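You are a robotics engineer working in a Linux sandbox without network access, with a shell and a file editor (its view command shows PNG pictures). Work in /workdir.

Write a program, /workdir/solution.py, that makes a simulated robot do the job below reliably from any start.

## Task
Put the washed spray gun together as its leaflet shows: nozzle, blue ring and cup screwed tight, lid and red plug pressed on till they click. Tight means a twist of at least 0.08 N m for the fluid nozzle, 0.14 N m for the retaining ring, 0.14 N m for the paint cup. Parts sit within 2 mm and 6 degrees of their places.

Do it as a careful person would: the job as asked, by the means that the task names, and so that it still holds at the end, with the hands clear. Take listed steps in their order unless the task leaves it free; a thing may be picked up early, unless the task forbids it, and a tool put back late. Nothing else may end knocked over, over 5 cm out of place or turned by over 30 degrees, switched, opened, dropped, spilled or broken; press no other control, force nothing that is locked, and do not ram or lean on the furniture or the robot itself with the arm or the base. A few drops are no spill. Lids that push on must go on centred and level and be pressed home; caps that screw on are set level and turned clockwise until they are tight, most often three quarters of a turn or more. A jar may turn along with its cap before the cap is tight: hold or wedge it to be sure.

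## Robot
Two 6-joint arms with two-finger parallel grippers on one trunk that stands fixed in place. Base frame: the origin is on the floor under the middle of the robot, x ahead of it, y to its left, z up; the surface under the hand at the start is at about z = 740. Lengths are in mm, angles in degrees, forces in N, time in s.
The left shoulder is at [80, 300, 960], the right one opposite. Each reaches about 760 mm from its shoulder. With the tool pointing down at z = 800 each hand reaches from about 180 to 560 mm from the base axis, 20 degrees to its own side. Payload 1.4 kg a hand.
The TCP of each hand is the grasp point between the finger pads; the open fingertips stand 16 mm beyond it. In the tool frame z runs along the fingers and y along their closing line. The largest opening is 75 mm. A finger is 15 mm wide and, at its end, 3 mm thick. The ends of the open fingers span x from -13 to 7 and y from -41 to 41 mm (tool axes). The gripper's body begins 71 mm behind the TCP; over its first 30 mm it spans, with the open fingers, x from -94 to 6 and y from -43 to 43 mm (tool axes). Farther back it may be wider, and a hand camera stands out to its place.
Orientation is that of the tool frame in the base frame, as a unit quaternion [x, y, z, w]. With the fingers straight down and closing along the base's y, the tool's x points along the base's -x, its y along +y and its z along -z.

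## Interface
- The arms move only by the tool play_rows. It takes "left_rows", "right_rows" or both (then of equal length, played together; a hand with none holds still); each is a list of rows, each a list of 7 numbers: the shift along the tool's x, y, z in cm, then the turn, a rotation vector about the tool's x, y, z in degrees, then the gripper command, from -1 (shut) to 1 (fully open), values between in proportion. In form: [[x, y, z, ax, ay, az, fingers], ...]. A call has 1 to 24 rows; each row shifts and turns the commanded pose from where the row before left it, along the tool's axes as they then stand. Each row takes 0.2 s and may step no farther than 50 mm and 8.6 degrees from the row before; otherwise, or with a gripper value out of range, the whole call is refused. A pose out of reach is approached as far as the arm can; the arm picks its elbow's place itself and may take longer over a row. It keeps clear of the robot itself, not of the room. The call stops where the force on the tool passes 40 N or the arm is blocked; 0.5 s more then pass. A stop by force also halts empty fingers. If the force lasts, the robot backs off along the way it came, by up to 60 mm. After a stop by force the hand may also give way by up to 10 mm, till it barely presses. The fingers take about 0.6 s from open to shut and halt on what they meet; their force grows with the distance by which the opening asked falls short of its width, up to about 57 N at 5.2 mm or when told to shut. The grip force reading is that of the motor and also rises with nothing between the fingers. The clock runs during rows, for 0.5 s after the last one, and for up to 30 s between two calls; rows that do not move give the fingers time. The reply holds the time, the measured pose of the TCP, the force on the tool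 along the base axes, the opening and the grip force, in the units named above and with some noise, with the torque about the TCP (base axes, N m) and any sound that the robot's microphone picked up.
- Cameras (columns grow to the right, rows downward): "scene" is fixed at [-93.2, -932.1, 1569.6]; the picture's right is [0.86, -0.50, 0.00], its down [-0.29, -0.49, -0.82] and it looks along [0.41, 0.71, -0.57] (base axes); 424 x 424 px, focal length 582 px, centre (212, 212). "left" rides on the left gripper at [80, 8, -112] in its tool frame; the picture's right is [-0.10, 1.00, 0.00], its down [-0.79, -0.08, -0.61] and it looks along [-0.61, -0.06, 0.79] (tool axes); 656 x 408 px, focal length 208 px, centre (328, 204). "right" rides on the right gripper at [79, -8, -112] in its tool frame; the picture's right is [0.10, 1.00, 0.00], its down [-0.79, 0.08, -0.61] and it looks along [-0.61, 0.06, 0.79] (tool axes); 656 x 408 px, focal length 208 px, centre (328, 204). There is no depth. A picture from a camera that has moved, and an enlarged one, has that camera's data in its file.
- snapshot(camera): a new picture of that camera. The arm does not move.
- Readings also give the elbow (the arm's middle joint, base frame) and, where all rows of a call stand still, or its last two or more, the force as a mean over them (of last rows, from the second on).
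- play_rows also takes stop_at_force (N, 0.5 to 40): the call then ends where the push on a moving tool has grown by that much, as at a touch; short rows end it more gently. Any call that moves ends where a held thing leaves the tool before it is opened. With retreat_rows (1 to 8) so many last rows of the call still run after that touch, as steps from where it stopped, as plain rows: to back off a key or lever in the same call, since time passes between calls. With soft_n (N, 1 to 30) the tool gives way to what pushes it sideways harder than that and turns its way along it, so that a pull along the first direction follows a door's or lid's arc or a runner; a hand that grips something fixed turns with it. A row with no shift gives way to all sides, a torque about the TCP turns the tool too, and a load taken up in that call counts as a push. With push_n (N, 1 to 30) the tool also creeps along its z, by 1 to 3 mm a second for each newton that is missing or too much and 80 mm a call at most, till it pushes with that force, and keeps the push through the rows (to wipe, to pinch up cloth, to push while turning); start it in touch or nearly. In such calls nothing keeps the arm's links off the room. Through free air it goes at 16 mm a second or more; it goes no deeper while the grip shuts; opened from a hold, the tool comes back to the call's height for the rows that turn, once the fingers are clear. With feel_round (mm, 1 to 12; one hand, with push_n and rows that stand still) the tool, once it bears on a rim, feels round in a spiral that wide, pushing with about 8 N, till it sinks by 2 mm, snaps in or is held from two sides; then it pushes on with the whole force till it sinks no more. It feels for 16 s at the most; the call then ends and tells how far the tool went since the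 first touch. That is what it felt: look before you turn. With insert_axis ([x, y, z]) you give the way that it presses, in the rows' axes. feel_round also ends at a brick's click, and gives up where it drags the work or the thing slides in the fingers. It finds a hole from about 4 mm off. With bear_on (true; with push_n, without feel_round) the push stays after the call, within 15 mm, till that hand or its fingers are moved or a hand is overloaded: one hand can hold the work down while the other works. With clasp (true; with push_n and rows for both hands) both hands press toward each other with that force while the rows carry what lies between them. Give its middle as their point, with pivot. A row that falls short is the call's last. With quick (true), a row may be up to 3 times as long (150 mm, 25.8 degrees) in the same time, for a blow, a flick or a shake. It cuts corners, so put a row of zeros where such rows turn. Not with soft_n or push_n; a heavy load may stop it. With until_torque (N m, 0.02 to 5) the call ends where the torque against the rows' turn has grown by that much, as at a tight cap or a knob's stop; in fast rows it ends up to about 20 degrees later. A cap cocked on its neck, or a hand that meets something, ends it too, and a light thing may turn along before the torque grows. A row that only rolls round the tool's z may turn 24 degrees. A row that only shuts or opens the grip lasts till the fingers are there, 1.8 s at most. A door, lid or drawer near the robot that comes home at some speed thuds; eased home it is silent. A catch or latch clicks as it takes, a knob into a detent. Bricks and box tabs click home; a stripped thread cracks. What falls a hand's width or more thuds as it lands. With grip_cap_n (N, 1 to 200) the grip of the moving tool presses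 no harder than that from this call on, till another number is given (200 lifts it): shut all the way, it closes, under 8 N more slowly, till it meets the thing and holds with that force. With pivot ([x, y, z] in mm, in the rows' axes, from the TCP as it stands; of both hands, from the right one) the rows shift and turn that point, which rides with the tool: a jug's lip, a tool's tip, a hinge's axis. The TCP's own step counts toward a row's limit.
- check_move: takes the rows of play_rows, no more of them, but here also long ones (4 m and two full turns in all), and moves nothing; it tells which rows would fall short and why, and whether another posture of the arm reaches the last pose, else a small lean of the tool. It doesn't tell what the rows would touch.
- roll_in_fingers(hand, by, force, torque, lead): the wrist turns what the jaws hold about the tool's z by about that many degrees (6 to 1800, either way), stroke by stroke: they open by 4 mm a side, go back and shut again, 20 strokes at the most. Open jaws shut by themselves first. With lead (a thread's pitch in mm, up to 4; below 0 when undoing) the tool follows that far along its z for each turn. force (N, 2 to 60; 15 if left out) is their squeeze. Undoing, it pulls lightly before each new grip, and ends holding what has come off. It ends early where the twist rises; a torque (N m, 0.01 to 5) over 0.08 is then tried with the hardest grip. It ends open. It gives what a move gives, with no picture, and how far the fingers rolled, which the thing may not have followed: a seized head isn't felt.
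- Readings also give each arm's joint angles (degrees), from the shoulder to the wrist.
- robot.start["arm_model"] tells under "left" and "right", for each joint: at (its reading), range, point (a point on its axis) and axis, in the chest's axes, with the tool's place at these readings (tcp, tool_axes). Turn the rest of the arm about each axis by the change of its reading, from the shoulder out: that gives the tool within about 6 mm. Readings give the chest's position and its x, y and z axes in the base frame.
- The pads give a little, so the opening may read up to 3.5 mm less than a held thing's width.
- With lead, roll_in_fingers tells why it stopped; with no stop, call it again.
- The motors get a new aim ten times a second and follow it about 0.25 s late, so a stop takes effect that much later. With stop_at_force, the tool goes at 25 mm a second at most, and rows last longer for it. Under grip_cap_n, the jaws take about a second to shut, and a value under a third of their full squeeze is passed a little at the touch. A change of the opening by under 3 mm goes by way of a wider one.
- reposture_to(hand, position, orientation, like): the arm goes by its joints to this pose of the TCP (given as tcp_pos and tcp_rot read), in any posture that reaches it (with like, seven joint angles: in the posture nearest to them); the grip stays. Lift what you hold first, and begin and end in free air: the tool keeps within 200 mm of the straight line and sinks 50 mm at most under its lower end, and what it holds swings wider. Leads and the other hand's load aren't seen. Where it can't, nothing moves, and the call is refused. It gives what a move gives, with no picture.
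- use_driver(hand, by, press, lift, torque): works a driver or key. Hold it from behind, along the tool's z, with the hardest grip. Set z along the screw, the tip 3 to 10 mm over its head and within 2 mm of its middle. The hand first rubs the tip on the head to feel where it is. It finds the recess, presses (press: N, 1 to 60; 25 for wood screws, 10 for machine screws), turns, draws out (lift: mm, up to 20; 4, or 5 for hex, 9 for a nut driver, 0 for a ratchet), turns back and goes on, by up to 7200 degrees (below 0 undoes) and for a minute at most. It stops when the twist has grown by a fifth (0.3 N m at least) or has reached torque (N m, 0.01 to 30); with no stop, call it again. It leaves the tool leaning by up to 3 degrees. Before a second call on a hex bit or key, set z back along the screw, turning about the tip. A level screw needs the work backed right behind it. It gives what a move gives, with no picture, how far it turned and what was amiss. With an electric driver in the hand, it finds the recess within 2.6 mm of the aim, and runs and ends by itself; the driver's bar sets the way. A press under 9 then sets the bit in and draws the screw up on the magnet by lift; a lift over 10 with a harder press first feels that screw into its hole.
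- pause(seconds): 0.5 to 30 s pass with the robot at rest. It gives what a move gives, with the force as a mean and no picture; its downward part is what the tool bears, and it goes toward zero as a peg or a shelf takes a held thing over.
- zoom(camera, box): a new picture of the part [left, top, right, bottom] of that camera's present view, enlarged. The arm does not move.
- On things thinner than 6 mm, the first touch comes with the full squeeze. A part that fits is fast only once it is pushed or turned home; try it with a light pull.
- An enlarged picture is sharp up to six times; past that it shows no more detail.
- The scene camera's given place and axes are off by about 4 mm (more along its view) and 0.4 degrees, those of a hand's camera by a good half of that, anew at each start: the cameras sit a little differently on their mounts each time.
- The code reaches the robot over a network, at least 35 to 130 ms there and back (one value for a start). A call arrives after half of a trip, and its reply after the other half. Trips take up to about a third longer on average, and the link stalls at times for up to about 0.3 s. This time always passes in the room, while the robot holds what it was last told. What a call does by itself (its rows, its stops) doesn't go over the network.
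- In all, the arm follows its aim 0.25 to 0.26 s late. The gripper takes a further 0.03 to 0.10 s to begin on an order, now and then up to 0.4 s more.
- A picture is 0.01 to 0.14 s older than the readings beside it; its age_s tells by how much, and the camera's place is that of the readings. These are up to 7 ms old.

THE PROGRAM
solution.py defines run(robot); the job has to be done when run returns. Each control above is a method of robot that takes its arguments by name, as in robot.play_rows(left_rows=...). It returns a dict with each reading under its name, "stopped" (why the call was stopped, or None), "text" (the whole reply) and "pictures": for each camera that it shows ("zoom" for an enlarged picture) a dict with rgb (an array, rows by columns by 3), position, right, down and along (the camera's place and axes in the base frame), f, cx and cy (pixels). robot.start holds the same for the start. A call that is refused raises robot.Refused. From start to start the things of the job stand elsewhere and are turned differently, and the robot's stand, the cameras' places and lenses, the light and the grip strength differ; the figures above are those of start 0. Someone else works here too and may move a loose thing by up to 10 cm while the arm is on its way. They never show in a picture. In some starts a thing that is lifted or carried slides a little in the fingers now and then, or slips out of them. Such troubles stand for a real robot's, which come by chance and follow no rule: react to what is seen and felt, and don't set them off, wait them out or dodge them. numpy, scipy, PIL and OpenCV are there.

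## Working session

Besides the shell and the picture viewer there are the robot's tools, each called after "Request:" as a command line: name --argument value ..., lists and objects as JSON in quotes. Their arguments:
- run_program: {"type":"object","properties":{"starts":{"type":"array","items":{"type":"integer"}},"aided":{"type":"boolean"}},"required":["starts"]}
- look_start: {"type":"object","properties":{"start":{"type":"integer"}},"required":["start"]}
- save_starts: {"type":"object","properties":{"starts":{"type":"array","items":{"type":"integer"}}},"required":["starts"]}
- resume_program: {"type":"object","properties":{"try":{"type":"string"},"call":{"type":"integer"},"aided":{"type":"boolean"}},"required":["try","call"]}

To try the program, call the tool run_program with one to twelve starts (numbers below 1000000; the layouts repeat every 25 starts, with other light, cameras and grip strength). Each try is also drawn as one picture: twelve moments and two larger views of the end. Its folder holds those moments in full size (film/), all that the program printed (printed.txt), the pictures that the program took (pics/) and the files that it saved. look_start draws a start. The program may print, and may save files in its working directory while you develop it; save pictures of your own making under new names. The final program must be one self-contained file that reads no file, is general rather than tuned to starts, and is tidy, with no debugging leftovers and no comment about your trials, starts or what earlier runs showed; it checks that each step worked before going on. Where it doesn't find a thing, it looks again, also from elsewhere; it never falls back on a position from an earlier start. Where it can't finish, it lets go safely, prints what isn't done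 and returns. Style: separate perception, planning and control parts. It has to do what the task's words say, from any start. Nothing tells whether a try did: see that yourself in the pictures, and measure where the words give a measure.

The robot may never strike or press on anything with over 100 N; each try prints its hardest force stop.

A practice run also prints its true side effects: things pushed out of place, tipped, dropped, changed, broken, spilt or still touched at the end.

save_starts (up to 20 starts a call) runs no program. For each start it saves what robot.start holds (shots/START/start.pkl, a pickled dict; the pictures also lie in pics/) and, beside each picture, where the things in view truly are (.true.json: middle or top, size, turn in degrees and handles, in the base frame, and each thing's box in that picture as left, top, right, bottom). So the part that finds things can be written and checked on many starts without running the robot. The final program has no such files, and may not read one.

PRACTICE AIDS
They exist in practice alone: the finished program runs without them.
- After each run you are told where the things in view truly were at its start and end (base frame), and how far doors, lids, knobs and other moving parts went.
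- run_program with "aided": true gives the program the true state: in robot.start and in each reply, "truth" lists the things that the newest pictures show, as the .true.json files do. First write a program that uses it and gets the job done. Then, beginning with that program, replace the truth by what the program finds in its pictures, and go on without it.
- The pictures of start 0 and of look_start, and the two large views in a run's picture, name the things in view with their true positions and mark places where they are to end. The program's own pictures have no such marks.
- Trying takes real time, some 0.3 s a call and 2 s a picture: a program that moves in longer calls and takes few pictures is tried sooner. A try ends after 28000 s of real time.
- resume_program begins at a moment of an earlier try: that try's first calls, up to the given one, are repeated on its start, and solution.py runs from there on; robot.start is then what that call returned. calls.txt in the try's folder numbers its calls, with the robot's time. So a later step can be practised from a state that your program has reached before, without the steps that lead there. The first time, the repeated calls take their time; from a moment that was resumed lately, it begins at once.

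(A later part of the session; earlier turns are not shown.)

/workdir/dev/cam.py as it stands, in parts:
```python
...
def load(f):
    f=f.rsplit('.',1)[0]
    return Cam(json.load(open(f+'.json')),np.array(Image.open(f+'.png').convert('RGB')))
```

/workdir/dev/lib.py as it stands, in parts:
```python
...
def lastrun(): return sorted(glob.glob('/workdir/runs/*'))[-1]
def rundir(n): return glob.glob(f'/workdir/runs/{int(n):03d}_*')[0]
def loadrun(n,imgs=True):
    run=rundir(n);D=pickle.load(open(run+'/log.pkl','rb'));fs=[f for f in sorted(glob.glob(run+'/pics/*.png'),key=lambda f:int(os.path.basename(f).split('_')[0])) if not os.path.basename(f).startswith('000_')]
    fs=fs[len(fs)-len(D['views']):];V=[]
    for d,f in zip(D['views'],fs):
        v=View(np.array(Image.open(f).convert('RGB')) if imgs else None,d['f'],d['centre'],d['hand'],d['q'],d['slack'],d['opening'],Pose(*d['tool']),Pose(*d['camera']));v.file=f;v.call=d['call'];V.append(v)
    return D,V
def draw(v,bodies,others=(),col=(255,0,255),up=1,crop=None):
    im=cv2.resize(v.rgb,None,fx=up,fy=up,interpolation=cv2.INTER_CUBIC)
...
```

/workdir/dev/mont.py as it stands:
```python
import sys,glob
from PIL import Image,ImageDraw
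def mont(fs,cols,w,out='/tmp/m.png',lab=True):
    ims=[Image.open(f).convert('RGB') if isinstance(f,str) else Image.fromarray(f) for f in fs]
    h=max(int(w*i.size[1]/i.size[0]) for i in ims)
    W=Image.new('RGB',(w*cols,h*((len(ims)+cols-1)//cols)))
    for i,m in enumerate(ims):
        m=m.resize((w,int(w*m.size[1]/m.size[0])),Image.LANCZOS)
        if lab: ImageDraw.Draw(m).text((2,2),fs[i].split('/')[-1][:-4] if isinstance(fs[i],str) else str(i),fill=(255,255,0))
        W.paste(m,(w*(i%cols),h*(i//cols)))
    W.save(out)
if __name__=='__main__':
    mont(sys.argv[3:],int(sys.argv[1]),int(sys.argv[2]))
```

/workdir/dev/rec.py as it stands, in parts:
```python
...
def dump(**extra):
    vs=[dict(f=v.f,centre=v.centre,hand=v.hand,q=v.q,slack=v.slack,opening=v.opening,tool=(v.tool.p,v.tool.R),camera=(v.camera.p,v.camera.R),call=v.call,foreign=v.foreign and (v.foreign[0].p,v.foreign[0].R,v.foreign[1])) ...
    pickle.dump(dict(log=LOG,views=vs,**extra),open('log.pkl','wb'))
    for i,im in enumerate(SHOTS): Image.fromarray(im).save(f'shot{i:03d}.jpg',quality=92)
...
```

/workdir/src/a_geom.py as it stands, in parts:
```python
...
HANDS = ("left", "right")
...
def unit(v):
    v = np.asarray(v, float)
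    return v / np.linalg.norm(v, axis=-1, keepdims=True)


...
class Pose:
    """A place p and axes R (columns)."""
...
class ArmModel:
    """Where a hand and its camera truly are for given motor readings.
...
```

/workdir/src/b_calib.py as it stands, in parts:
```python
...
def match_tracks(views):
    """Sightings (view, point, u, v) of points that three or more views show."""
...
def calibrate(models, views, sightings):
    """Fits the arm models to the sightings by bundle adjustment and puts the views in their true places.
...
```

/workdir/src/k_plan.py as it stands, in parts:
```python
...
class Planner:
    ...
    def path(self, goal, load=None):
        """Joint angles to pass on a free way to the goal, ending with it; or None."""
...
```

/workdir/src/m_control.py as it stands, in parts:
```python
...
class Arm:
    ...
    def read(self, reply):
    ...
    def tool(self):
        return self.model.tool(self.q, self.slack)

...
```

Request:
run_program --starts '[0,1,2,3,4,5,6,7,8,9,10,11]'

```text
start 0: the program ran to its end; ended at 75 s after 50 calls; force stops 0; side effects: none; picture: runs/024_start0/film.png
truly, at the start (base frame, mm): head gasket middle [455.0, 142.0, 758.0], turned -90.0 degrees; air baffle middle [368.0, 195.0, 744.0], turned -90.0 degrees; air cap middle [609.0, 91.0, 757.0], turned -103.0 degrees; stick filter middle [535.0, -235.0, 765.0], turned -90.0 degrees; paint strainer middle [372.0, -153.0, 750.0], turned -53.0 degrees; fluid nozzle middle [651.0, 167.0, 751.0], turned -76.0 degrees; retaining ring middle [553.0, 162.0, 752.0], turned -94.0 degrees; paint cup middle [535.0, -290.0, 790.0], turned -90.0 degrees; cup lid middle [330.0, -319.0, 751.0], turned -71.0 degrees; vent plug middle [620.0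, -225.0, 755.0], turned -90.0 degrees; holly diamond middle [500.0, 300.0, 746.0], turned -7.0 degrees; walnut diamond middle [495.0, 370.0, 746.0], turned 5.0 degrees; walnut diamond middle [610.0, 300.0, 746.0], turned 3.0 degrees; holly diamond middle [605.0, 370.0, 746.0], turned -4.0 degrees; padauk square middle [705.0, 295.0, 746.0], turned -95.0 degrees; candle stand top middle [590.0, 545.0, 753.0], turned -90.0 degrees
truly, at the end (base frame, mm): head gasket middle [455.0, 142.0, 758.0], turned -90.0 degrees; air baffle middle [368.0, 195.0, 744.0], turned -90.0 degrees; air cap middle [609.0, 91.0, 757.0], turned -103.0 degrees; stick filter middle [535.0, -235.0, 765.0], turned -90.0 degrees; paint strainer middle [372.0, -153.0, 750.0], turned -53.0 degrees; fluid nozzle middle [651.0, 167.0, 751.0], turned -76.0 degrees; retaining ring middle [553.0, 162.0, 752.0], turned -94.0 degrees; paint cup middle [535.0, -290.0, 790.0], turned -90.0 degrees; cup lid middle [330.0, -319.0, 751.0], turned -71.0 degrees; vent plug middle [620.0, -225.0, 755.0], turned -90.0 degrees; walnut diamond middle [495.0, 370.0, 746.0], turned 5.0 degrees; holly diamond middle [500.0, 300.0, 746.0], turned -7.0 degrees; holly diamond middle [605.0, 370.0, 746.0], turned -4.0 degrees; walnut diamond middle [610.0, 300.0, 746.0], turned 3.0 degrees; candle stand top middle [590.0, 545.0, 753.0], turned -90.0 degrees
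   >> 2 taken
   >> 4 taken
   >> 6 taken
   >> 8 taken
   >> 10 taken
   >> 12 taken
   >> 14 taken
   >> 16 taken
   >> 18 taken
   >> 20 taken
   >> 22 taken
   >> 24 taken
   >> 27 taken
   >> 29 taken
   >> 31 taken
   >> 33 taken
   >> 35 taken
   >> 37 taken
   >> 39 taken
   >> 41 taken
   >> 43 taken
   >> 45 taken
   >> 47 taken
   >> 49 taken
== mark surveyed call 50

start 1: the program ran to its end; ended at 78 s after 50 calls; force stops 0; side effects: none; picture: runs/024_start1/film.png
truly, at the start (base frame, mm): head gasket middle [455.0, 142.0, 758.0], turned -90.0 degrees; air baffle middle [381.0, 163.0, 744.0], turned -104.0 degrees; air cap middle [569.0, 129.0, 757.0], turned -80.0 degrees; stick filter middle [535.0, -235.0, 765.0], turned -90.0 degrees; paint strainer middle [331.0, -219.0, 750.0], turned -86.0 degrees; fluid nozzle middle [511.0, 225.0, 751.0], turned -83.0 degrees; retaining ring middle [605.0, 232.0, 752.0], turned -81.0 degrees; paint cup middle [535.0, -290.0, 790.0], turned -90.0 degrees; cup lid middle [360.0, -335.0, 751.0], turned -95.0 degrees; vent plug middle [620.0, -225.0, 755.0], turned -90.0 degrees; holly diamond middle [500.0, 300.0, 746.0], turned -7.0 degrees; walnut diamond middle [495.0, 370.0, 746.0], turned 5.0 degrees; walnut diamond middle [610.0, 300.0, 746.0], turned 3.0 degrees; holly diamond middle [605.0, 370.0, 746.0], turned -4.0 degrees; padauk square middle [705.0, 295.0, 746.0], turned -95.0 degrees; candle stand top middle [590.0, 545.0, 753.0], turned -90.0 degrees
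truly, at the end (base frame, mm): head gasket middle [455.0, 142.0, 758.0], turned -90.0 degrees; air baffle middle [381.0, 163.0, 744.0], turned -104.0 degrees; air cap middle [569.0, 129.0, 757.0], turned -80.0 degrees; stick filter middle [535.0, -235.0, 765.0], turned -90.0 degrees; paint strainer middle [331.0, -219.0, 750.0], turned -86.0 degrees; fluid nozzle middle [511.0, 225.0, 751.0], turned -83.0 degrees; retaining ring middle [605.0, 232.0, 752.0], turned -81.0 degrees; paint cup middle [535.0, -290.0, 790.0], turned -90.0 degrees; cup lid middle [360.0, -335.0, 751.0], turned -95.0 degrees; vent plug middle [620.0, -225.0, 755.0], turned -90.0 degrees; walnut diamond middle [495.0, 370.0, 746.0], turned 5.0 degrees; holly diamond middle [500.0, 300.0, 746.0], turned -7.0 degrees; holly diamond middle [605.0, 370.0, 746.0], turned -4.0 degrees; walnut diamond middle [610.0, 300.0, 746.0], turned 3.0 degrees; candle stand top middle [590.0, 545.0, 753.0], turned -90.0 degrees
   >> 2 taken
   >> 4 taken
   >> 6 taken
   >> 8 taken
   >> 10 taken
   >> 12 taken
   >> 14 taken
   >> 16 taken
   >> 18 taken
   >> 20 taken
   >> 22 taken
   >> 24 taken
   >> 27 taken
   >> 29 taken
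   >> 31 taken
   >> 33 taken
   >> 35 taken
   >> 37 taken
   >> 39 taken
   >> 41 taken
   >> 43 taken
   >> 45 taken
   >> 47 taken
   >> 49 taken
== mark surveyed call 50

start 2: the program ran to its end; ended at 74 s after 50 calls; force stops 0; side effects: none; picture: runs/024_start2/film.png
truly, at the start (base frame, mm): head gasket middle [455.0, 142.0, 758.0], turned -90.0 degrees; air baffle middle [342.0, 75.0, 744.0], turned -121.0 degrees; air cap middle [520.0, 122.0, 757.0], turned -121.0 degrees; stick filter middle [535.0, -235.0, 765.0], turned -90.0 degrees; paint strainer middle [411.0, -245.0, 750.0], turned -89.0 degrees; fluid nozzle middle [523.0, 252.0, 751.0], turned -90.0 degrees; retaining ring middle [608.0, 123.0, 752.0], turned -123.0 degrees; paint cup middle [535.0, -290.0, 790.0], turned -90.0 degrees; cup lid middle [331.0, -303.0, 751.0], turned -83.0 degrees; vent plug middle [620.0, -225.0, 755.0], turned -90.0 degrees; holly diamond middle [500.0, 300.0, 746.0], turned -7.0 degrees; walnut diamond middle [495.0, 370.0, 746.0], turned 5.0 degrees; walnut diamond middle [610.0, 300.0, 746.0], turned 3.0 degrees; holly diamond middle [605.0, 370.0, 746.0], turned -4.0 degrees; padauk square middle [705.0, 295.0, 746.0], turned -95.0 degrees; candle stand top middle [590.0, 545.0, 753.0], turned -90.0 degrees
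truly, at the end (base frame, mm): head gasket middle [455.0, 142.0, 758.0], turned -90.0 degrees; air baffle middle [342.0, 75.0, 744.0], turned -121.0 degrees; air cap middle [520.0, 122.0, 757.0], turned -121.0 degrees; stick filter middle [535.0, -235.0, 765.0], turned -90.0 degrees; paint strainer middle [411.0, -245.0, 750.0], turned -89.0 degrees; fluid nozzle middle [523.0, 252.0, 751.0], turned -90.0 degrees; retaining ring middle [608.0, 123.0, 752.0], turned -123.0 degrees; paint cup middle [535.0, -290.0, 790.0], turned -90.0 degrees; cup lid middle [331.0, -303.0, 751.0], turned -83.0 degrees; vent plug middle [620.0, -225.0, 755.0], turned -90.0 degrees; walnut diamond middle [495.0, 370.0, 746.0], turned 5.0 degrees; holly diamond middle [500.0, 300.0, 746.0], turned -7.0 degrees; holly diamond middle [605.0, 370.0, 746.0], turned -4.0 degrees; walnut diamond middle [610.0, 300.0, 746.0], turned 3.0 degrees; candle stand top middle [590.0, 545.0, 753.0], turned -90.0 degrees
   >> 2 taken
   >> 4 taken
   >> 6 taken
   >> 8 taken
   >> 10 taken
   >> 12 taken
   >> 14 taken
   >> 16 taken
   >> 18 taken
   >> 20 taken
   >> 22 taken
   >> 24 taken
   >> 27 taken
   >> 29 taken
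   >> 31 taken
   >> 33 taken
   >> 35 taken
   >> 37 taken
   >> 39 taken
   >> 41 taken
   >> 43 taken
   >> 45 taken
   >> 47 taken
   >> 49 taken
== mark surveyed call 50

start 3: the program ran to its end; ended at 77 s after 50 calls; force stops 0; side effects: none; picture: runs/024_start3/film.png
truly, at the start (base frame, mm): head gasket middle [455.0, 142.0, 758.0], turned -90.0 degrees; air baffle middle [424.0, 82.0, 744.0], turned -81.0 degrees; air cap middle [565.0, 119.0, 757.0], turned -128.0 degrees; stick filter middle [535.0, -235.0, 765.0], turned -90.0 degrees; paint strainer middle [409.0, -179.0, 750.0], turned -114.0 degrees; fluid nozzle middle [506.0, 139.0, 751.0], turned -119.0 degrees; retaining ring middle [714.0, 126.0, 752.0], turned -115.0 degrees; paint cup middle [535.0, -290.0, 790.0], turned -90.0 degrees; cup lid middle [333.0, -321.0, 751.0], turned -63.0 degrees; vent plug middle [620.0, -225.0, 755.0], turned -90.0 degrees; holly diamond middle [500.0, 300.0, 746.0], turned -7.0 degrees; walnut diamond middle [495.0, 370.0, 746.0], turned 5.0 degrees; walnut diamond middle [610.0, 300.0, 746.0], turned 3.0 degrees; holly diamond middle [605.0, 370.0, 746.0], turned -4.0 degrees; padauk square middle [705.0, 295.0, 746.0], turned -95.0 degrees; candle stand top middle [590.0, 545.0, 753.0], turned -90.0 degrees
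truly, at the end (base frame, mm): head gasket middle [455.0, 142.0, 758.0], turned -90.0 degrees; air baffle middle [424.0, 82.0, 744.0], turned -81.0 degrees; air cap middle [565.0, 119.0, 757.0], turned -128.0 degrees; stick filter middle [535.0, -235.0, 765.0], turned -90.0 degrees; paint strainer middle [409.0, -179.0, 750.0], turned -114.0 degrees; fluid nozzle middle [506.0, 139.0, 751.0], turned -119.0 degrees; retaining ring middle [714.0, 126.0, 752.0], turned -115.0 degrees; paint cup middle [535.0, -290.0, 790.0], turned -90.0 degrees; cup lid middle [333.0, -321.0, 751.0], turned -63.0 degrees; vent plug middle [620.0, -225.0, 755.0], turned -90.0 degrees; walnut diamond middle [495.0, 370.0, 746.0], turned 5.0 degrees; holly diamond middle [500.0, 300.0, 746.0], turned -7.0 degrees; holly diamond middle [605.0, 370.0, 746.0], turned -4.0 degrees; walnut diamond middle [610.0, 300.0, 746.0], turned 3.0 degrees; candle stand top middle [590.0, 545.0, 753.0], turned -90.0 degrees
   >> 2 taken
   >> 4 taken
   >> 6 taken
   >> 8 taken
   >> 10 taken
   >> 12 taken
   >> 14 taken
   >> 16 taken
   >> 18 taken
   >> 20 taken
   >> 22 taken
   >> 24 taken
   >> 27 taken
   >> 29 taken
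   >> 31 taken
   >> 33 taken
   >> 35 taken
   >> 37 taken
   >> 39 taken
   >> 41 taken
   >> 43 taken
   >> 45 taken
   >> 47 taken
   >> 49 taken
== mark surveyed call 50

start 4: the program ran to its end; ended at 78 s after 50 calls; force stops 0; side effects: none; picture: runs/024_start4/film.png
truly, at the start (base frame, mm): head gasket middle [455.0, 142.0, 758.0], turned -90.0 degrees; air baffle middle [348.0, 183.0, 744.0], turned -57.0 degrees; air cap middle [605.0, 106.0, 757.0], turned -63.0 degrees; stick filter middle [535.0, -235.0, 765.0], turned -90.0 degrees; paint strainer middle [421.0, -142.0, 750.0], turned -103.0 degrees; fluid nozzle middle [599.0, 182.0, 751.0], turned -74.0 degrees; retaining ring middle [522.0, 114.0, 752.0], turned -119.0 degrees; paint cup middle [535.0, -290.0, 790.0], turned -90.0 degrees; cup lid middle [384.0, -254.0, 751.0], turned -95.0 degrees; vent plug middle [620.0, -225.0, 755.0], turned -90.0 degrees; holly diamond middle [500.0, 300.0, 746.0], turned -7.0 degrees; walnut diamond middle [495.0, 370.0, 746.0], turned 5.0 degrees; walnut diamond middle [610.0, 300.0, 746.0], turned 3.0 degrees; holly diamond middle [605.0, 370.0, 746.0], turned -4.0 degrees; padauk square middle [705.0, 295.0, 746.0], turned -95.0 degrees; candle stand top middle [590.0, 545.0, 753.0], turned -90.0 degrees
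truly, at the end (base frame, mm): head gasket middle [455.0, 142.0, 758.0], turned -90.0 degrees; air baffle middle [348.0, 183.0, 744.0], turned -57.0 degrees; air cap middle [605.0, 106.0, 757.0], turned -63.0 degrees; stick filter middle [535.0, -235.0, 765.0], turned -90.0 degrees; paint strainer middle [421.0, -142.0, 750.0], turned -103.0 degrees; fluid nozzle middle [599.0, 182.0, 751.0], turned -74.0 degrees; retaining ring middle [522.0, 114.0, 752.0], turned -119.0 degrees; paint cup middle [535.0, -290.0, 790.0], turned -90.0 degrees; cup lid middle [384.0, -254.0, 751.0], turned -95.0 degrees; vent plug middle [620.0, -225.0, 755.0], turned -90.0 degrees; walnut diamond middle [495.0, 370.0, 746.0], turned 5.0 degrees; holly diamond middle [500.0, 300.0, 746.0], turned -7.0 degrees; holly diamond middle [605.0, 370.0, 746.0], turned -4.0 degrees; walnut diamond middle [610.0, 300.0, 746.0], turned 3.0 degrees; candle stand top middle [590.0, 545.0, 753.0], turned -90.0 degrees
   >> 2 taken
   >> 4 taken
   >> 6 taken
   >> 8 taken
   >> 10 taken
   >> 12 taken
   >> 14 taken
   >> 16 taken
   >> 18 taken
   >> 20 taken
   >> 22 taken
   >> 24 taken
   >> 27 taken
   >> 29 taken
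   >> 31 taken
   >> 33 taken
   >> 35 taken
   >> 37 taken
   >> 39 taken
   >> 41 taken
   >> 43 taken
   >> 45 taken
   >> 47 taken
   >> 49 taken
== mark surveyed call 50

start 5: the program ran to its end; ended at 75 s after 50 calls; force stops 0; side effects: none; picture: runs/024_start5/film.png
truly, at the start (base frame, mm): head gasket middle [455.0, 142.0, 758.0], turned -90.0 degrees; air baffle middle [340.0, 205.0, 744.0], turned -130.0 degrees; air cap middle [631.0, 118.0, 757.0], turned -99.0 degrees; stick filter middle [535.0, -235.0, 765.0], turned -90.0 degrees; paint strainer middle [331.0, -146.0, 750.0], turned -88.0 degrees; fluid nozzle middle [535.0, 191.0, 751.0], turned -117.0 degrees; retaining ring middle [543.0, 133.0, 752.0], turned -122.0 degrees; paint cup middle [535.0, -290.0, 790.0], turned -90.0 degrees; cup lid middle [421.0, -319.0, 751.0], turned -80.0 degrees; vent plug middle [620.0, -225.0, 755.0], turned -90.0 degrees; holly diamond middle [500.0, 300.0, 746.0], turned -7.0 degrees; walnut diamond middle [495.0, 370.0, 746.0], turned 5.0 degrees; walnut diamond middle [610.0, 300.0, 746.0], turned 3.0 degrees; holly diamond middle [605.0, 370.0, 746.0], turned -4.0 degrees; padauk square middle [705.0, 295.0, 746.0], turned -95.0 degrees; candle stand top middle [590.0, 545.0, 753.0], turned -90.0 degrees
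truly, at the end (base frame, mm): head gasket middle [455.0, 142.0, 758.0], turned -90.0 degrees; air baffle middle [340.0, 205.0, 744.0], turned -130.0 degrees; air cap middle [631.0, 118.0, 757.0], turned -99.0 degrees; stick filter middle [535.0, -235.0, 765.0], turned -90.0 degrees; paint strainer middle [331.0, -146.0, 750.0], turned -88.0 degrees; fluid nozzle middle [535.0, 191.0, 751.0], turned -117.0 degrees; retaining ring middle [543.0, 133.0, 752.0], turned -122.0 degrees; paint cup middle [535.0, -290.0, 790.0], turned -90.0 degrees; cup lid middle [421.0, -319.0, 751.0], turned -80.0 degrees; vent plug middle [620.0, -225.0, 755.0], turned -90.0 degrees; walnut diamond middle [495.0, 370.0, 746.0], turned 5.0 degrees; holly diamond middle [500.0, 300.0, 746.0], turned -7.0 degrees; holly diamond middle [605.0, 370.0, 746.0], turned -4.0 degrees; walnut diamond middle [610.0, 300.0, 746.0], turned 3.0 degrees; candle stand top middle [590.0, 545.0, 753.0], turned -90.0 degrees
   >> 2 taken
   >> 4 taken
   >> 6 taken
   >> 8 taken
   >> 10 taken
   >> 12 taken
   >> 14 taken
   >> 16 taken
   >> 18 taken
   >> 20 taken
   >> 22 taken
   >> 24 taken
   >> 27 taken
   >> 29 taken
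   >> 31 taken
   >> 33 taken
   >> 35 taken
   >> 37 taken
   >> 39 taken
   >> 41 taken
   >> 43 taken
   >> 45 taken
   >> 47 taken
   >> 49 taken
== mark surveyed call 50

start 6: the program ran to its end; ended at 79 s after 50 calls; force stops 0; side effects: none; picture: runs/024_start6/film.png
truly, at the start (base frame, mm): head gasket middle [455.0, 142.0, 758.0], turned -90.0 degrees; air baffle middle [402.0, 216.0, 744.0], turned -77.0 degrees; air cap middle [533.0, 145.0, 757.0], turned -76.0 degrees; stick filter middle [535.0, -235.0, 765.0], turned -90.0 degrees; paint strainer middle [419.0, -193.0, 750.0], turned -87.0 degrees; fluid nozzle middle [401.0, 138.0, 751.0], turned -88.0 degrees; retaining ring middle [659.0, 169.0, 752.0], turned -87.0 degrees; paint cup middle [535.0, -290.0, 790.0], turned -90.0 degrees; cup lid middle [319.0, -276.0, 751.0], turned -94.0 degrees; vent plug middle [620.0, -225.0, 755.0], turned -90.0 degrees; holly diamond middle [500.0, 300.0, 746.0], turned -7.0 degrees; walnut diamond middle [495.0, 370.0, 746.0], turned 5.0 degrees; walnut diamond middle [610.0, 300.0, 746.0], turned 3.0 degrees; holly diamond middle [605.0, 370.0, 746.0], turned -4.0 degrees; padauk square middle [705.0, 295.0, 746.0], turned -95.0 degrees; candle stand top middle [590.0, 545.0, 753.0], turned -90.0 degrees
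truly, at the end (base frame, mm): head gasket middle [455.0, 142.0, 758.0], turned -90.0 degrees; air baffle middle [402.0, 216.0, 744.0], turned -77.0 degrees; air cap middle [533.0, 145.0, 757.0], turned -76.0 degrees; stick filter middle [535.0, -235.0, 765.0], turned -90.0 degrees; paint strainer middle [419.0, -193.0, 750.0], turned -87.0 degrees; fluid nozzle middle [401.0, 138.0, 751.0], turned -88.0 degrees; retaining ring middle [659.0, 169.0, 752.0], turned -87.0 degrees; paint cup middle [535.0, -290.0, 790.0], turned -90.0 degrees; cup lid middle [319.0, -276.0, 751.0], turned -94.0 degrees; vent plug middle [620.0, -225.0, 755.0], turned -90.0 degrees; walnut diamond middle [495.0, 370.0, 746.0], turned 5.0 degrees; holly diamond middle [500.0, 300.0, 746.0], turned -7.0 degrees; holly diamond middle [605.0, 370.0, 746.0], turned -4.0 degrees; walnut diamond middle [610.0, 300.0, 746.0], turned 3.0 degrees; candle stand top middle [590.0, 545.0, 753.0], turned -90.0 degrees
   >> 2 taken
   >> 4 taken
   >> 6 taken
   >> 8 taken
   >> 10 taken
   >> 12 taken
   >> 14 taken
   >> 16 taken
   >> 18 taken
   >> 20 taken
   >> 22 taken
   >> 24 taken
   >> 27 taken
   >> 29 taken
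   >> 31 taken
   >> 33 taken
   >> 35 taken
   >> 37 taken
   >> 39 taken
   >> 41 taken
   >> 43 taken
   >> 45 taken
   >> 47 taken
   >> 49 taken
== mark surveyed call 50

start 7: the program ran to its end; ended at 74 s after 50 calls; force stops 0; side effects: none; picture: runs/024_start7/film.png
truly, at the start (base frame, mm): head gasket middle [455.0, 142.0, 758.0], turned -90.0 degrees; air baffle middle [327.0, 80.0, 744.0], turned -64.0 degrees; air cap middle [571.0, 16.0, 757.0], turned -118.0 degrees; stick filter middle [535.0, -235.0, 765.0], turned -90.0 degrees; paint strainer middle [336.0, -120.0, 750.0], turned -83.0 degrees; fluid nozzle middle [638.0, 217.0, 751.0], turned -57.0 degrees; retaining ring middle [533.0, 119.0, 752.0], turned -99.0 degrees; paint cup middle [535.0, -290.0, 790.0], turned -90.0 degrees; cup lid middle [334.0, -257.0, 751.0], turned -64.0 degrees; vent plug middle [620.0, -225.0, 755.0], turned -90.0 degrees; holly diamond middle [500.0, 300.0, 746.0], turned -7.0 degrees; walnut diamond middle [495.0, 370.0, 746.0], turned 5.0 degrees; walnut diamond middle [610.0, 300.0, 746.0], turned 3.0 degrees; holly diamond middle [605.0, 370.0, 746.0], turned -4.0 degrees; padauk square middle [705.0, 295.0, 746.0], turned -95.0 degrees; candle stand top middle [590.0, 545.0, 753.0], turned -90.0 degrees
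truly, at the end (base frame, mm): head gasket middle [455.0, 142.0, 758.0], turned -90.0 degrees; air baffle middle [327.0, 80.0, 744.0], turned -64.0 degrees; air cap middle [571.0, 16.0, 757.0], turned -118.0 degrees; stick filter middle [535.0, -235.0, 765.0], turned -90.0 degrees; paint strainer middle [336.0, -120.0, 750.0], turned -83.0 degrees; fluid nozzle middle [638.0, 217.0, 751.0], turned -57.0 degrees; retaining ring middle [533.0, 119.0, 752.0], turned -99.0 degrees; paint cup middle [535.0, -290.0, 790.0], turned -90.0 degrees; cup lid middle [334.0, -257.0, 751.0], turned -64.0 degrees; vent plug middle [620.0, -225.0, 755.0], turned -90.0 degrees; walnut diamond middle [495.0, 370.0, 746.0], turned 5.0 degrees; holly diamond middle [500.0, 300.0, 746.0], turned -7.0 degrees; holly diamond middle [605.0, 370.0, 746.0], turned -4.0 degrees; walnut diamond middle [610.0, 300.0, 746.0], turned 3.0 degrees; candle stand top middle [590.0, 545.0, 753.0], turned -90.0 degrees
   >> 2 taken
   >> 4 taken
   >> 6 taken
   >> 8 taken
   >> 10 taken
   >> 12 taken
   >> 14 taken
   >> 16 taken
   >> 18 taken
   >> 20 taken
   >> 22 taken
   >> 24 taken
   >> 27 taken
   >> 29 taken
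   >> 31 taken
   >> 33 taken
   >> 35 taken
   >> 37 taken
   >> 39 taken
   >> 41 taken
   >> 43 taken
   >> 45 taken
   >> 47 taken
   >> 49 taken
== mark surveyed call 50

start 8: the program ran to its end; ended at 74 s after 50 calls; force stops 0; side effects: none; picture: runs/024_start8/film.png
truly, at the start (base frame, mm): head gasket middle [455.0, 142.0, 758.0], turned -90.0 degrees; air baffle middle [534.0, 171.0, 744.0], turned -119.0 degrees; air cap middle [640.0, 114.0, 757.0], turned -98.0 degrees; stick filter middle [535.0, -235.0, 765.0], turned -90.0 degrees; paint strainer middle [446.0, -241.0, 750.0], turned -56.0 degrees; fluid nozzle middle [644.0, 211.0, 751.0], turned -116.0 degrees; retaining ring middle [555.0, 106.0, 752.0], turned -73.0 degrees; paint cup middle [535.0, -290.0, 790.0], turned -90.0 degrees; cup lid middle [439.0, -341.0, 751.0], turned -93.0 degrees; vent plug middle [620.0, -225.0, 755.0], turned -90.0 degrees; holly diamond middle [500.0, 300.0, 746.0], turned -7.0 degrees; walnut diamond middle [495.0, 370.0, 746.0], turned 5.0 degrees; walnut diamond middle [610.0, 300.0, 746.0], turned 3.0 degrees; holly diamond middle [605.0, 370.0, 746.0], turned -4.0 degrees; padauk square middle [705.0, 295.0, 746.0], turned -95.0 degrees; candle stand top middle [590.0, 545.0, 753.0], turned -90.0 degrees
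truly, at the end (base frame, mm): head gasket middle [455.0, 142.0, 758.0], turned -90.0 degrees; air baffle middle [534.0, 171.0, 744.0], turned -119.0 degrees; air cap middle [640.0, 114.0, 757.0], turned -98.0 degrees; stick filter middle [535.0, -235.0, 765.0], turned -90.0 degrees; paint strainer middle [446.0, -241.0, 750.0], turned -56.0 degrees; fluid nozzle middle [644.0, 211.0, 751.0], turned -116.0 degrees; retaining ring middle [555.0, 106.0, 752.0], turned -73.0 degrees; paint cup middle [535.0, -290.0, 790.0], turned -90.0 degrees; cup lid middle [439.0, -341.0, 751.0], turned -93.0 degrees; vent plug middle [620.0, -225.0, 755.0], turned -90.0 degrees; walnut diamond middle [495.0, 370.0, 746.0], turned 5.0 degrees; holly diamond middle [500.0, 300.0, 746.0], turned -7.0 degrees; holly diamond middle [605.0, 370.0, 746.0], turned -4.0 degrees; walnut diamond middle [610.0, 300.0, 746.0], turned 3.0 degrees; candle stand top middle [590.0, 545.0, 753.0], turned -90.0 degrees
   >> 2 taken
   >> 4 taken
   >> 6 taken
   >> 8 taken
   >> 10 taken
   >> 12 taken
   >> 14 taken
   >> 16 taken
   >> 18 taken
   >> 20 taken
   >> 22 taken
   >> 24 taken
   >> 27 taken
   >> 29 taken
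   >> 31 taken
   >> 33 taken
   >> 35 taken
   >> 37 taken
   >> 39 taken
   >> 41 taken
   >> 43 taken
   >> 45 taken
   >> 47 taken
   >> 49 taken
== mark surveyed call 50

start 9: the program ran to its end; ended at 79 s after 50 calls; force stops 0; side effects: none; picture: runs/024_start9/film.png
truly, at the start (base frame, mm): head gasket middle [455.0, 142.0, 758.0], turned -90.0 degrees; air baffle middle [570.0, 238.0, 744.0], turned -127.0 degrees; air cap middle [399.0, 63.0, 757.0], turned -109.0 degrees; stick filter middle [535.0, -235.0, 765.0], turned -90.0 degrees; paint strainer middle [349.0, -157.0, 750.0], turned -98.0 degrees; fluid nozzle middle [631.0, 105.0, 751.0], turned -61.0 degrees; retaining ring middle [560.0, 92.0, 752.0], turned -91.0 degrees; paint cup middle [535.0, -290.0, 790.0], turned -90.0 degrees; cup lid middle [374.0, -293.0, 751.0], turned -108.0 degrees; vent plug middle [620.0, -225.0, 755.0], turned -90.0 degrees; holly diamond middle [500.0, 300.0, 746.0], turned -7.0 degrees; walnut diamond middle [495.0, 370.0, 746.0], turned 5.0 degrees; walnut diamond middle [610.0, 300.0, 746.0], turned 3.0 degrees; holly diamond middle [605.0, 370.0, 746.0], turned -4.0 degrees; padauk square middle [705.0, 295.0, 746.0], turned -95.0 degrees; candle stand top middle [590.0, 545.0, 753.0], turned -90.0 degrees
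truly, at the end (base frame, mm): head gasket middle [455.0, 142.0, 758.0], turned -90.0 degrees; air baffle middle [570.0, 238.0, 744.0], turned -127.0 degrees; air cap middle [399.0, 63.0, 757.0], turned -109.0 degrees; stick filter middle [535.0, -235.0, 765.0], turned -90.0 degrees; paint strainer middle [349.0, -157.0, 750.0], turned -98.0 degrees; fluid nozzle middle [631.0, 105.0, 751.0], turned -61.0 degrees; retaining ring middle [560.0, 92.0, 752.0], turned -91.0 degrees; paint cup middle [535.0, -290.0, 790.0], turned -90.0 degrees; cup lid middle [374.0, -293.0, 751.0], turned -108.0 degrees; vent plug middle [620.0, -225.0, 755.0], turned -90.0 degrees; walnut diamond middle [495.0, 370.0, 746.0], turned 5.0 degrees; holly diamond middle [500.0, 300.0, 746.0], turned -7.0 degrees; holly diamond middle [605.0, 370.0, 746.0], turned -4.0 degrees; walnut diamond middle [610.0, 300.0, 746.0], turned 3.0 degrees; candle stand top middle [590.0, 545.0, 753.0], turned -90.0 degrees
   >> 2 taken
   >> 4 taken
   >> 6 taken
   >> 8 taken
   >> 10 taken
   >> 12 taken
   >> 14 taken
   >> 16 taken
   >> 18 taken
   >> 20 taken
   >> 22 taken
   >> 24 taken
   >> 27 taken
   >> 29 taken
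   >> 31 taken
   >> 33 taken
   >> 35 taken
   >> 37 taken
   >> 39 taken
   >> 41 taken
   >> 43 taken
   >> 45 taken
   >> 47 taken
   >> 49 taken
== mark surveyed call 50

start 10: the program ran to its end; ended at 78 s after 50 calls; force stops 0; side effects: none; picture: runs/024_start10/film.png
truly, at the start (base frame, mm): head gasket middle [455.0, 142.0, 758.0], turned -90.0 degrees; air baffle middle [515.0, 227.0, 744.0], turned -74.0 degrees; air cap middle [645.0, 102.0, 757.0], turned -126.0 degrees; stick filter middle [535.0, -235.0, 765.0], turned -90.0 degrees; paint strainer middle [406.0, -243.0, 750.0], turned -80.0 degrees; fluid nozzle middle [384.0, 234.0, 751.0], turned -129.0 degrees; retaining ring middle [577.0, 223.0, 752.0], turned -82.0 degrees; paint cup middle [535.0, -290.0, 790.0], turned -90.0 degrees; cup lid middle [442.0, -325.0, 751.0], turned -79.0 degrees; vent plug middle [620.0, -225.0, 755.0], turned -90.0 degrees; holly diamond middle [500.0, 300.0, 746.0], turned -7.0 degrees; walnut diamond middle [495.0, 370.0, 746.0], turned 5.0 degrees; walnut diamond middle [610.0, 300.0, 746.0], turned 3.0 degrees; holly diamond middle [605.0, 370.0, 746.0], turned -4.0 degrees; padauk square middle [705.0, 295.0, 746.0], turned -95.0 degrees; candle stand top middle [590.0, 545.0, 753.0], turned -90.0 degrees
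truly, at the end (base frame, mm): head gasket middle [455.0, 142.0, 758.0], turned -90.0 degrees; air baffle middle [515.0, 227.0, 744.0], turned -74.0 degrees; air cap middle [645.0, 102.0, 757.0], turned -126.0 degrees; stick filter middle [535.0, -235.0, 765.0], turned -90.0 degrees; paint strainer middle [406.0, -243.0, 750.0], turned -80.0 degrees; fluid nozzle middle [384.0, 234.0, 751.0], turned -129.0 degrees; retaining ring middle [577.0, 223.0, 752.0], turned -82.0 degrees; paint cup middle [535.0, -290.0, 790.0], turned -90.0 degrees; cup lid middle [442.0, -325.0, 751.0], turned -79.0 degrees; vent plug middle [620.0, -225.0, 755.0], turned -90.0 degrees; walnut diamond middle [495.0, 370.0, 746.0], turned 5.0 degrees; holly diamond middle [500.0, 300.0, 746.0], turned -7.0 degrees; holly diamond middle [605.0, 370.0, 746.0], turned -4.0 degrees; walnut diamond middle [610.0, 300.0, 746.0], turned 3.0 degrees; candle stand top middle [590.0, 545.0, 753.0], turned -90.0 degrees
   >> 2 taken
   >> 4 taken
   >> 6 taken
   >> 8 taken
   >> 10 taken
   >> 12 taken
   >> 14 taken
   >> 16 taken
   >> 18 taken
   >> 20 taken
   >> 22 taken
   >> 24 taken
   >> 27 taken
   >> 29 taken
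   >> 31 taken
   >> 33 taken
   >> 35 taken
   >> 37 taken
   >> 39 taken
   >> 41 taken
   >> 43 taken
   >> 45 taken
   >> 47 taken
   >> 49 taken
== mark surveyed call 50

start 11: the program ran to its end; ended at 77 s after 50 calls; force stops 0; side effects: none; picture: runs/024_start11/film.png
truly, at the start (base frame, mm): head gasket middle [455.0, 142.0, 758.0], turned -90.0 degrees; air baffle middle [577.0, 155.0, 744.0], turned -79.0 degrees; air cap middle [529.0, 95.0, 757.0], turned -55.0 degrees; stick filter middle [535.0, -235.0, 765.0], turned -90.0 degrees; paint strainer middle [357.0, -142.0, 750.0], turned -118.0 degrees; fluid nozzle middle [437.0, 90.0, 751.0], turned -121.0 degrees; retaining ring middle [637.0, 198.0, 752.0], turned -86.0 degrees; paint cup middle [535.0, -290.0, 790.0], turned -90.0 degrees; cup lid middle [322.0, -270.0, 751.0], turned -96.0 degrees; vent plug middle [620.0, -225.0, 755.0], turned -90.0 degrees; holly diamond middle [500.0, 300.0, 746.0], turned -7.0 degrees; walnut diamond middle [495.0, 370.0, 746.0], turned 5.0 degrees; walnut diamond middle [610.0, 300.0, 746.0], turned 3.0 degrees; holly diamond middle [605.0, 370.0, 746.0], turned -4.0 degrees; padauk square middle [705.0, 295.0, 746.0], turned -95.0 degrees; candle stand top middle [590.0, 545.0, 753.0], turned -90.0 degrees
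truly, at the end (base frame, mm): head gasket middle [455.0, 142.0, 758.0], turned -90.0 degrees; air baffle middle [577.0, 155.0, 744.0], turned -79.0 degrees; air cap middle [529.0, 95.0, 757.0], turned -55.0 degrees; stick filter middle [535.0, -235.0, 765.0], turned -90.0 degrees; paint strainer middle [357.0, -142.0, 750.0], turned -118.0 degrees; fluid nozzle middle [437.0, 90.0, 751.0], turned -121.0 degrees; retaining ring middle [637.0, 198.0, 752.0], turned -86.0 degrees; paint cup middle [535.0, -290.0, 790.0], turned -90.0 degrees; cup lid middle [322.0, -270.0, 751.0], turned -96.0 degrees; vent plug middle [620.0, -225.0, 755.0], turned -90.0 degrees; walnut diamond middle [495.0, 370.0, 746.0], turned 5.0 degrees; holly diamond middle [500.0, 300.0, 746.0], turned -7.0 degrees; holly diamond middle [605.0, 370.0, 746.0], turned -4.0 degrees; walnut diamond middle [610.0, 300.0, 746.0], turned 3.0 degrees; candle stand top middle [590.0, 545.0, 753.0], turned -90.0 degrees
   >> 2 taken
   >> 4 taken
   >> 6 taken
   >> 8 taken
   >> 10 taken
   >> 12 taken
   >> 14 taken
   >> 16 taken
   >> 18 taken
   >> 20 taken
   >> 22 taken
   >> 24 taken
   >> 27 taken
   >> 29 taken
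   >> 31 taken
   >> 33 taken
   >> 35 taken
   >> 37 taken
   >> 39 taken
   >> 41 taken
   >> 43 taken
   >> 45 taken
   >> 47 taken
   >> 49 taken
== mark surveyed call 50
```

```bash
ls /workdir/runs | tail -12
```

```text
024_start0
024_start1
024_start10
024_start11
024_start2
024_start3
024_start4
024_start5
024_start6
024_start7
024_start8
024_start9
```

```bash
cd /workdir && python3 - <<'EOF'
s=open('dev/lib.py').read()
s=s.replace("def rundir(n): return glob.glob(f'/workdir/runs/{int(n):03d}_*')[0]","""def rundir(n):
    n=str(n).split('_');return glob.glob(f'/workdir/runs/{int(n[0]):03d}_'+(f'start{n[1]}' if len(n)>1 else '*'))[0]
def truth(s):
    T={}
    for c in ('scene','left','right'):
        d=json.load(open(f'/workdir/shots/{s}/pics/000_{c}.true.json'))
        for t in (d if isinstance(d,list) else d['things']): T[t['name']]=t
    return T""")
open('dev/lib.py','w').write(s)
EOF
head -c 700 shots/3/pics/000_left.true.json; mkdir -p cache; cat > dev/prep.py <<'EOF'
import sys;sys.path.insert(0,'/workdir/dev')
from lib import *
for s in map(int,sys.argv[1:]):
    D,V=loadrun(f'24_{s}');st=pickle.load(open(rundir(f'24_{s}')+'/mark_surveyed.pkl','rb'))['start']
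    M={h:ArmModel(st,h) for h in HANDS};t=time.time()
    S=match_tracks(V);t1=time.time();X,r=calibrate(M,V,S)
    print(s,len(S),len(X),np.percentile(r,[50,90]),round(t1-t),round(time.time()-t1),np.bincount(S[:,0].astype(int),minlength=24),flush=True)
    pickle.dump(dict(S=S,X=X,r=r,params={h:m.params for h,m in M.items()},views=[(v.tool.p,v.tool.R,v.camera.p,v.camera.R) for v in V]),open(f'/workdir/cache/cal{s}.pkl','wb'))
EOF
export OMP_NUM_THREADS=1; python3 dev/prep.py 0 1 2 3 4 5 > /tmp/a.txt & python3 dev/prep.py 6 7 8 9 10 11 > /tmp/b.txt; wait; cat /tmp/a.txt /tmp/b.txt
```

```text
{"time_s": 0.0, "things": [{"name": "head gasket", "centre": [455.0, 142.0, 758.0], "size": [33.0, 33.0, 4.0], "yaw": -90.0, "tilt": 0, "foot_top_z": [756.0, 760.0], "box": [206, 163, 233, 184]}, {"name": "air baffle", "centre": [424.0, 82.0, 744.0], "size": [33.0, 33.0, 9.0], "yaw": -81.0, "tilt": 0, "foot_top_z": [740.0, 749.0], "box": [155, 140, 186, 166]}, {"name": "air cap", "centre": [565.0, 119.0, 757.0], "size": [33.0, 33.0, 35.0], "yaw": -128.0, "tilt": 0, "foot_top_z": [740.0, 775.0], "box": [225, 213, 245, 234]}, {"name": "stick filter", "centre": [535.0, -235.0, 765.0], "size": [12.0, 12.0, 28.0], "yaw": -90.0, "tilt": 0, "foot_top_z": [751.0, 779.0], "box": [23, 228, 35, 238]}, 0 5613 1020 [0.17 0.5 ] 13 1 [217 322 255  91 232 275 172 374 280 339 154 298 166 324 223  75 176 344 188 236 314 188 120 250]
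1 6079 1046 [0.16 0.48] 16 1 [266 317 280  67 202 273 183 358 304 385  94 265 183 379 235  96 220 414 233 269 391 251 181 233]
2 7643 1285 [0.17 0.54] 19 1 [355 341 384 212 403 311 342 461 434 454  69 421 291 429 278 145 215 436 273 322 399 309 143 216]
3 7046 1151 [0.17 0.61] 17 1 [350 326 380 161 331 299 261 440 424 457  46 345 239 329 239 155 176 425 220 340 314 268 205 316]
4 7917 1308 [0.17 0.58] 19 1 [333 377 433 212 358 368 369 416 441 435  47 402 305 391 343 175 249 447 281 306 468 288 168 305]
5 6328 1106 [0.16 0.52] 16 1 [315 283 291 173 315 271 288 356 385 365  80 377 260 333 256  70 121 339 218 254 339 290 162 187]
6 7446 1203 [0.18 0.61] 17 1 [284 276 281 142 328 279 301 399 334 393 110 359 292 490 332 210 261 475 275 346 474 342 171 292]
7 6895 1126 [0.17 0.57] 15 1 [333 359 393 174 336 310 318 433 383 457  77 366 205 283 265 122 215 365 264 287 355 207 134 254]
8 7866 1255 [0.18 0.66] 17 1 [300 294 354 200 360 301 296 386 413 411  64 419 394 428 383 155 211 504 331 369 468 363 207 255]
9 8085 1288 [0.16 0.53] 19 1 [340 369 409 175 329 315 305 486 407 449 102 389 326 444 318 226 291 489 289 409 507 316 144 251]
10 7939 1280 [0.19 0.66] 19 1 [376 304 331 189 364 345 323 516 389 477 207 475 268 488 366 193 257 467 287 290 432 264 100 231]
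11 7211 1213 [0.16 0.53] 19 1 [268 307 343 144 267 268 208 378 324 349  10 315 373 428 313 221 269 437 325 440 456 340 199 229]
```

```bash
cd /workdir && cat >> dev/lib.py <<'EOF'
NAMES={'gasket':'head gasket','baffle':'air baffle','nozzle':'fluid nozzle','air cap':'air cap','ring':'retaining ring','filter':'stick filter','cup':'paint cup','strainer':'paint strainer','lid':'cup lid','plug':'vent plug'}
def survey(s):
    D,V=loadrun(f'24_{s}');C=pickle.load(open(f'/workdir/cache/cal{s}.pkl','rb'))
    for v,c in zip(V,C['views']): v.tool,v.camera=Pose(*c[:2]),Pose(*c[2:])
    return V,C
def truepos(s):
    T=truth(s);return {n:np.array([*T[m]['centre'][:2],T[m]['foot_top_z'][0]]) for n,m in NAMES.items() if m in T}
EOF
cat > /tmp/t.py <<'EOF'
import sys;sys.path.insert(0,'/workdir/dev')
from lib import *
ims=[]
for s in (0,2,5,8):
    V,C=survey(s);S,X,r=C['S'],C['X'],C['r'];idx=S[:,1].astype(int)
    rays=unit(X[idx]-np.array([v.camera.p for v in V])[S[:,0].astype(int)])
    H=np.zeros((len(X),3,3));d=np.linalg.norm(X[idx]-np.array([v.camera.p for v in V])[S[:,0].astype(int)],axis=1)
    np.add.at(H,idx,(np.eye(3)-rays[:,:,None]*rays[:,None])*((208/d/0.3)**2*(r<1))[:,None,None])
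    sd=np.linalg.eigvalsh(H+1e-6*np.eye(3))[:,0]**-.5
    bad=np.bincount(idx,r>1.0)/np.bincount(idx);ok=(sd<2.5)&(bad<.2)
    print(s,ok.sum(),(ok&(abs(X[:,2]-740)<20)).sum())
    im=np.full((500,800,3),255,np.uint8)
    for p in X[ok]:
        c=cv2.applyColorMap(np.uint8([[np.clip((p[2]-720)*4,0,255)]]),cv2.COLORMAP_JET)[0,0,::-1].tolist()
        cv2.circle(im,(int(450-p[1]*.6),int(650-p[0]*.6)),2,c,-1)
    ims.append(im)
mont(ims,2,800)
EOF
python3 /tmp/t.py
```

```text
0 573 35
2 839 42
5 666 47
8 814 49
```

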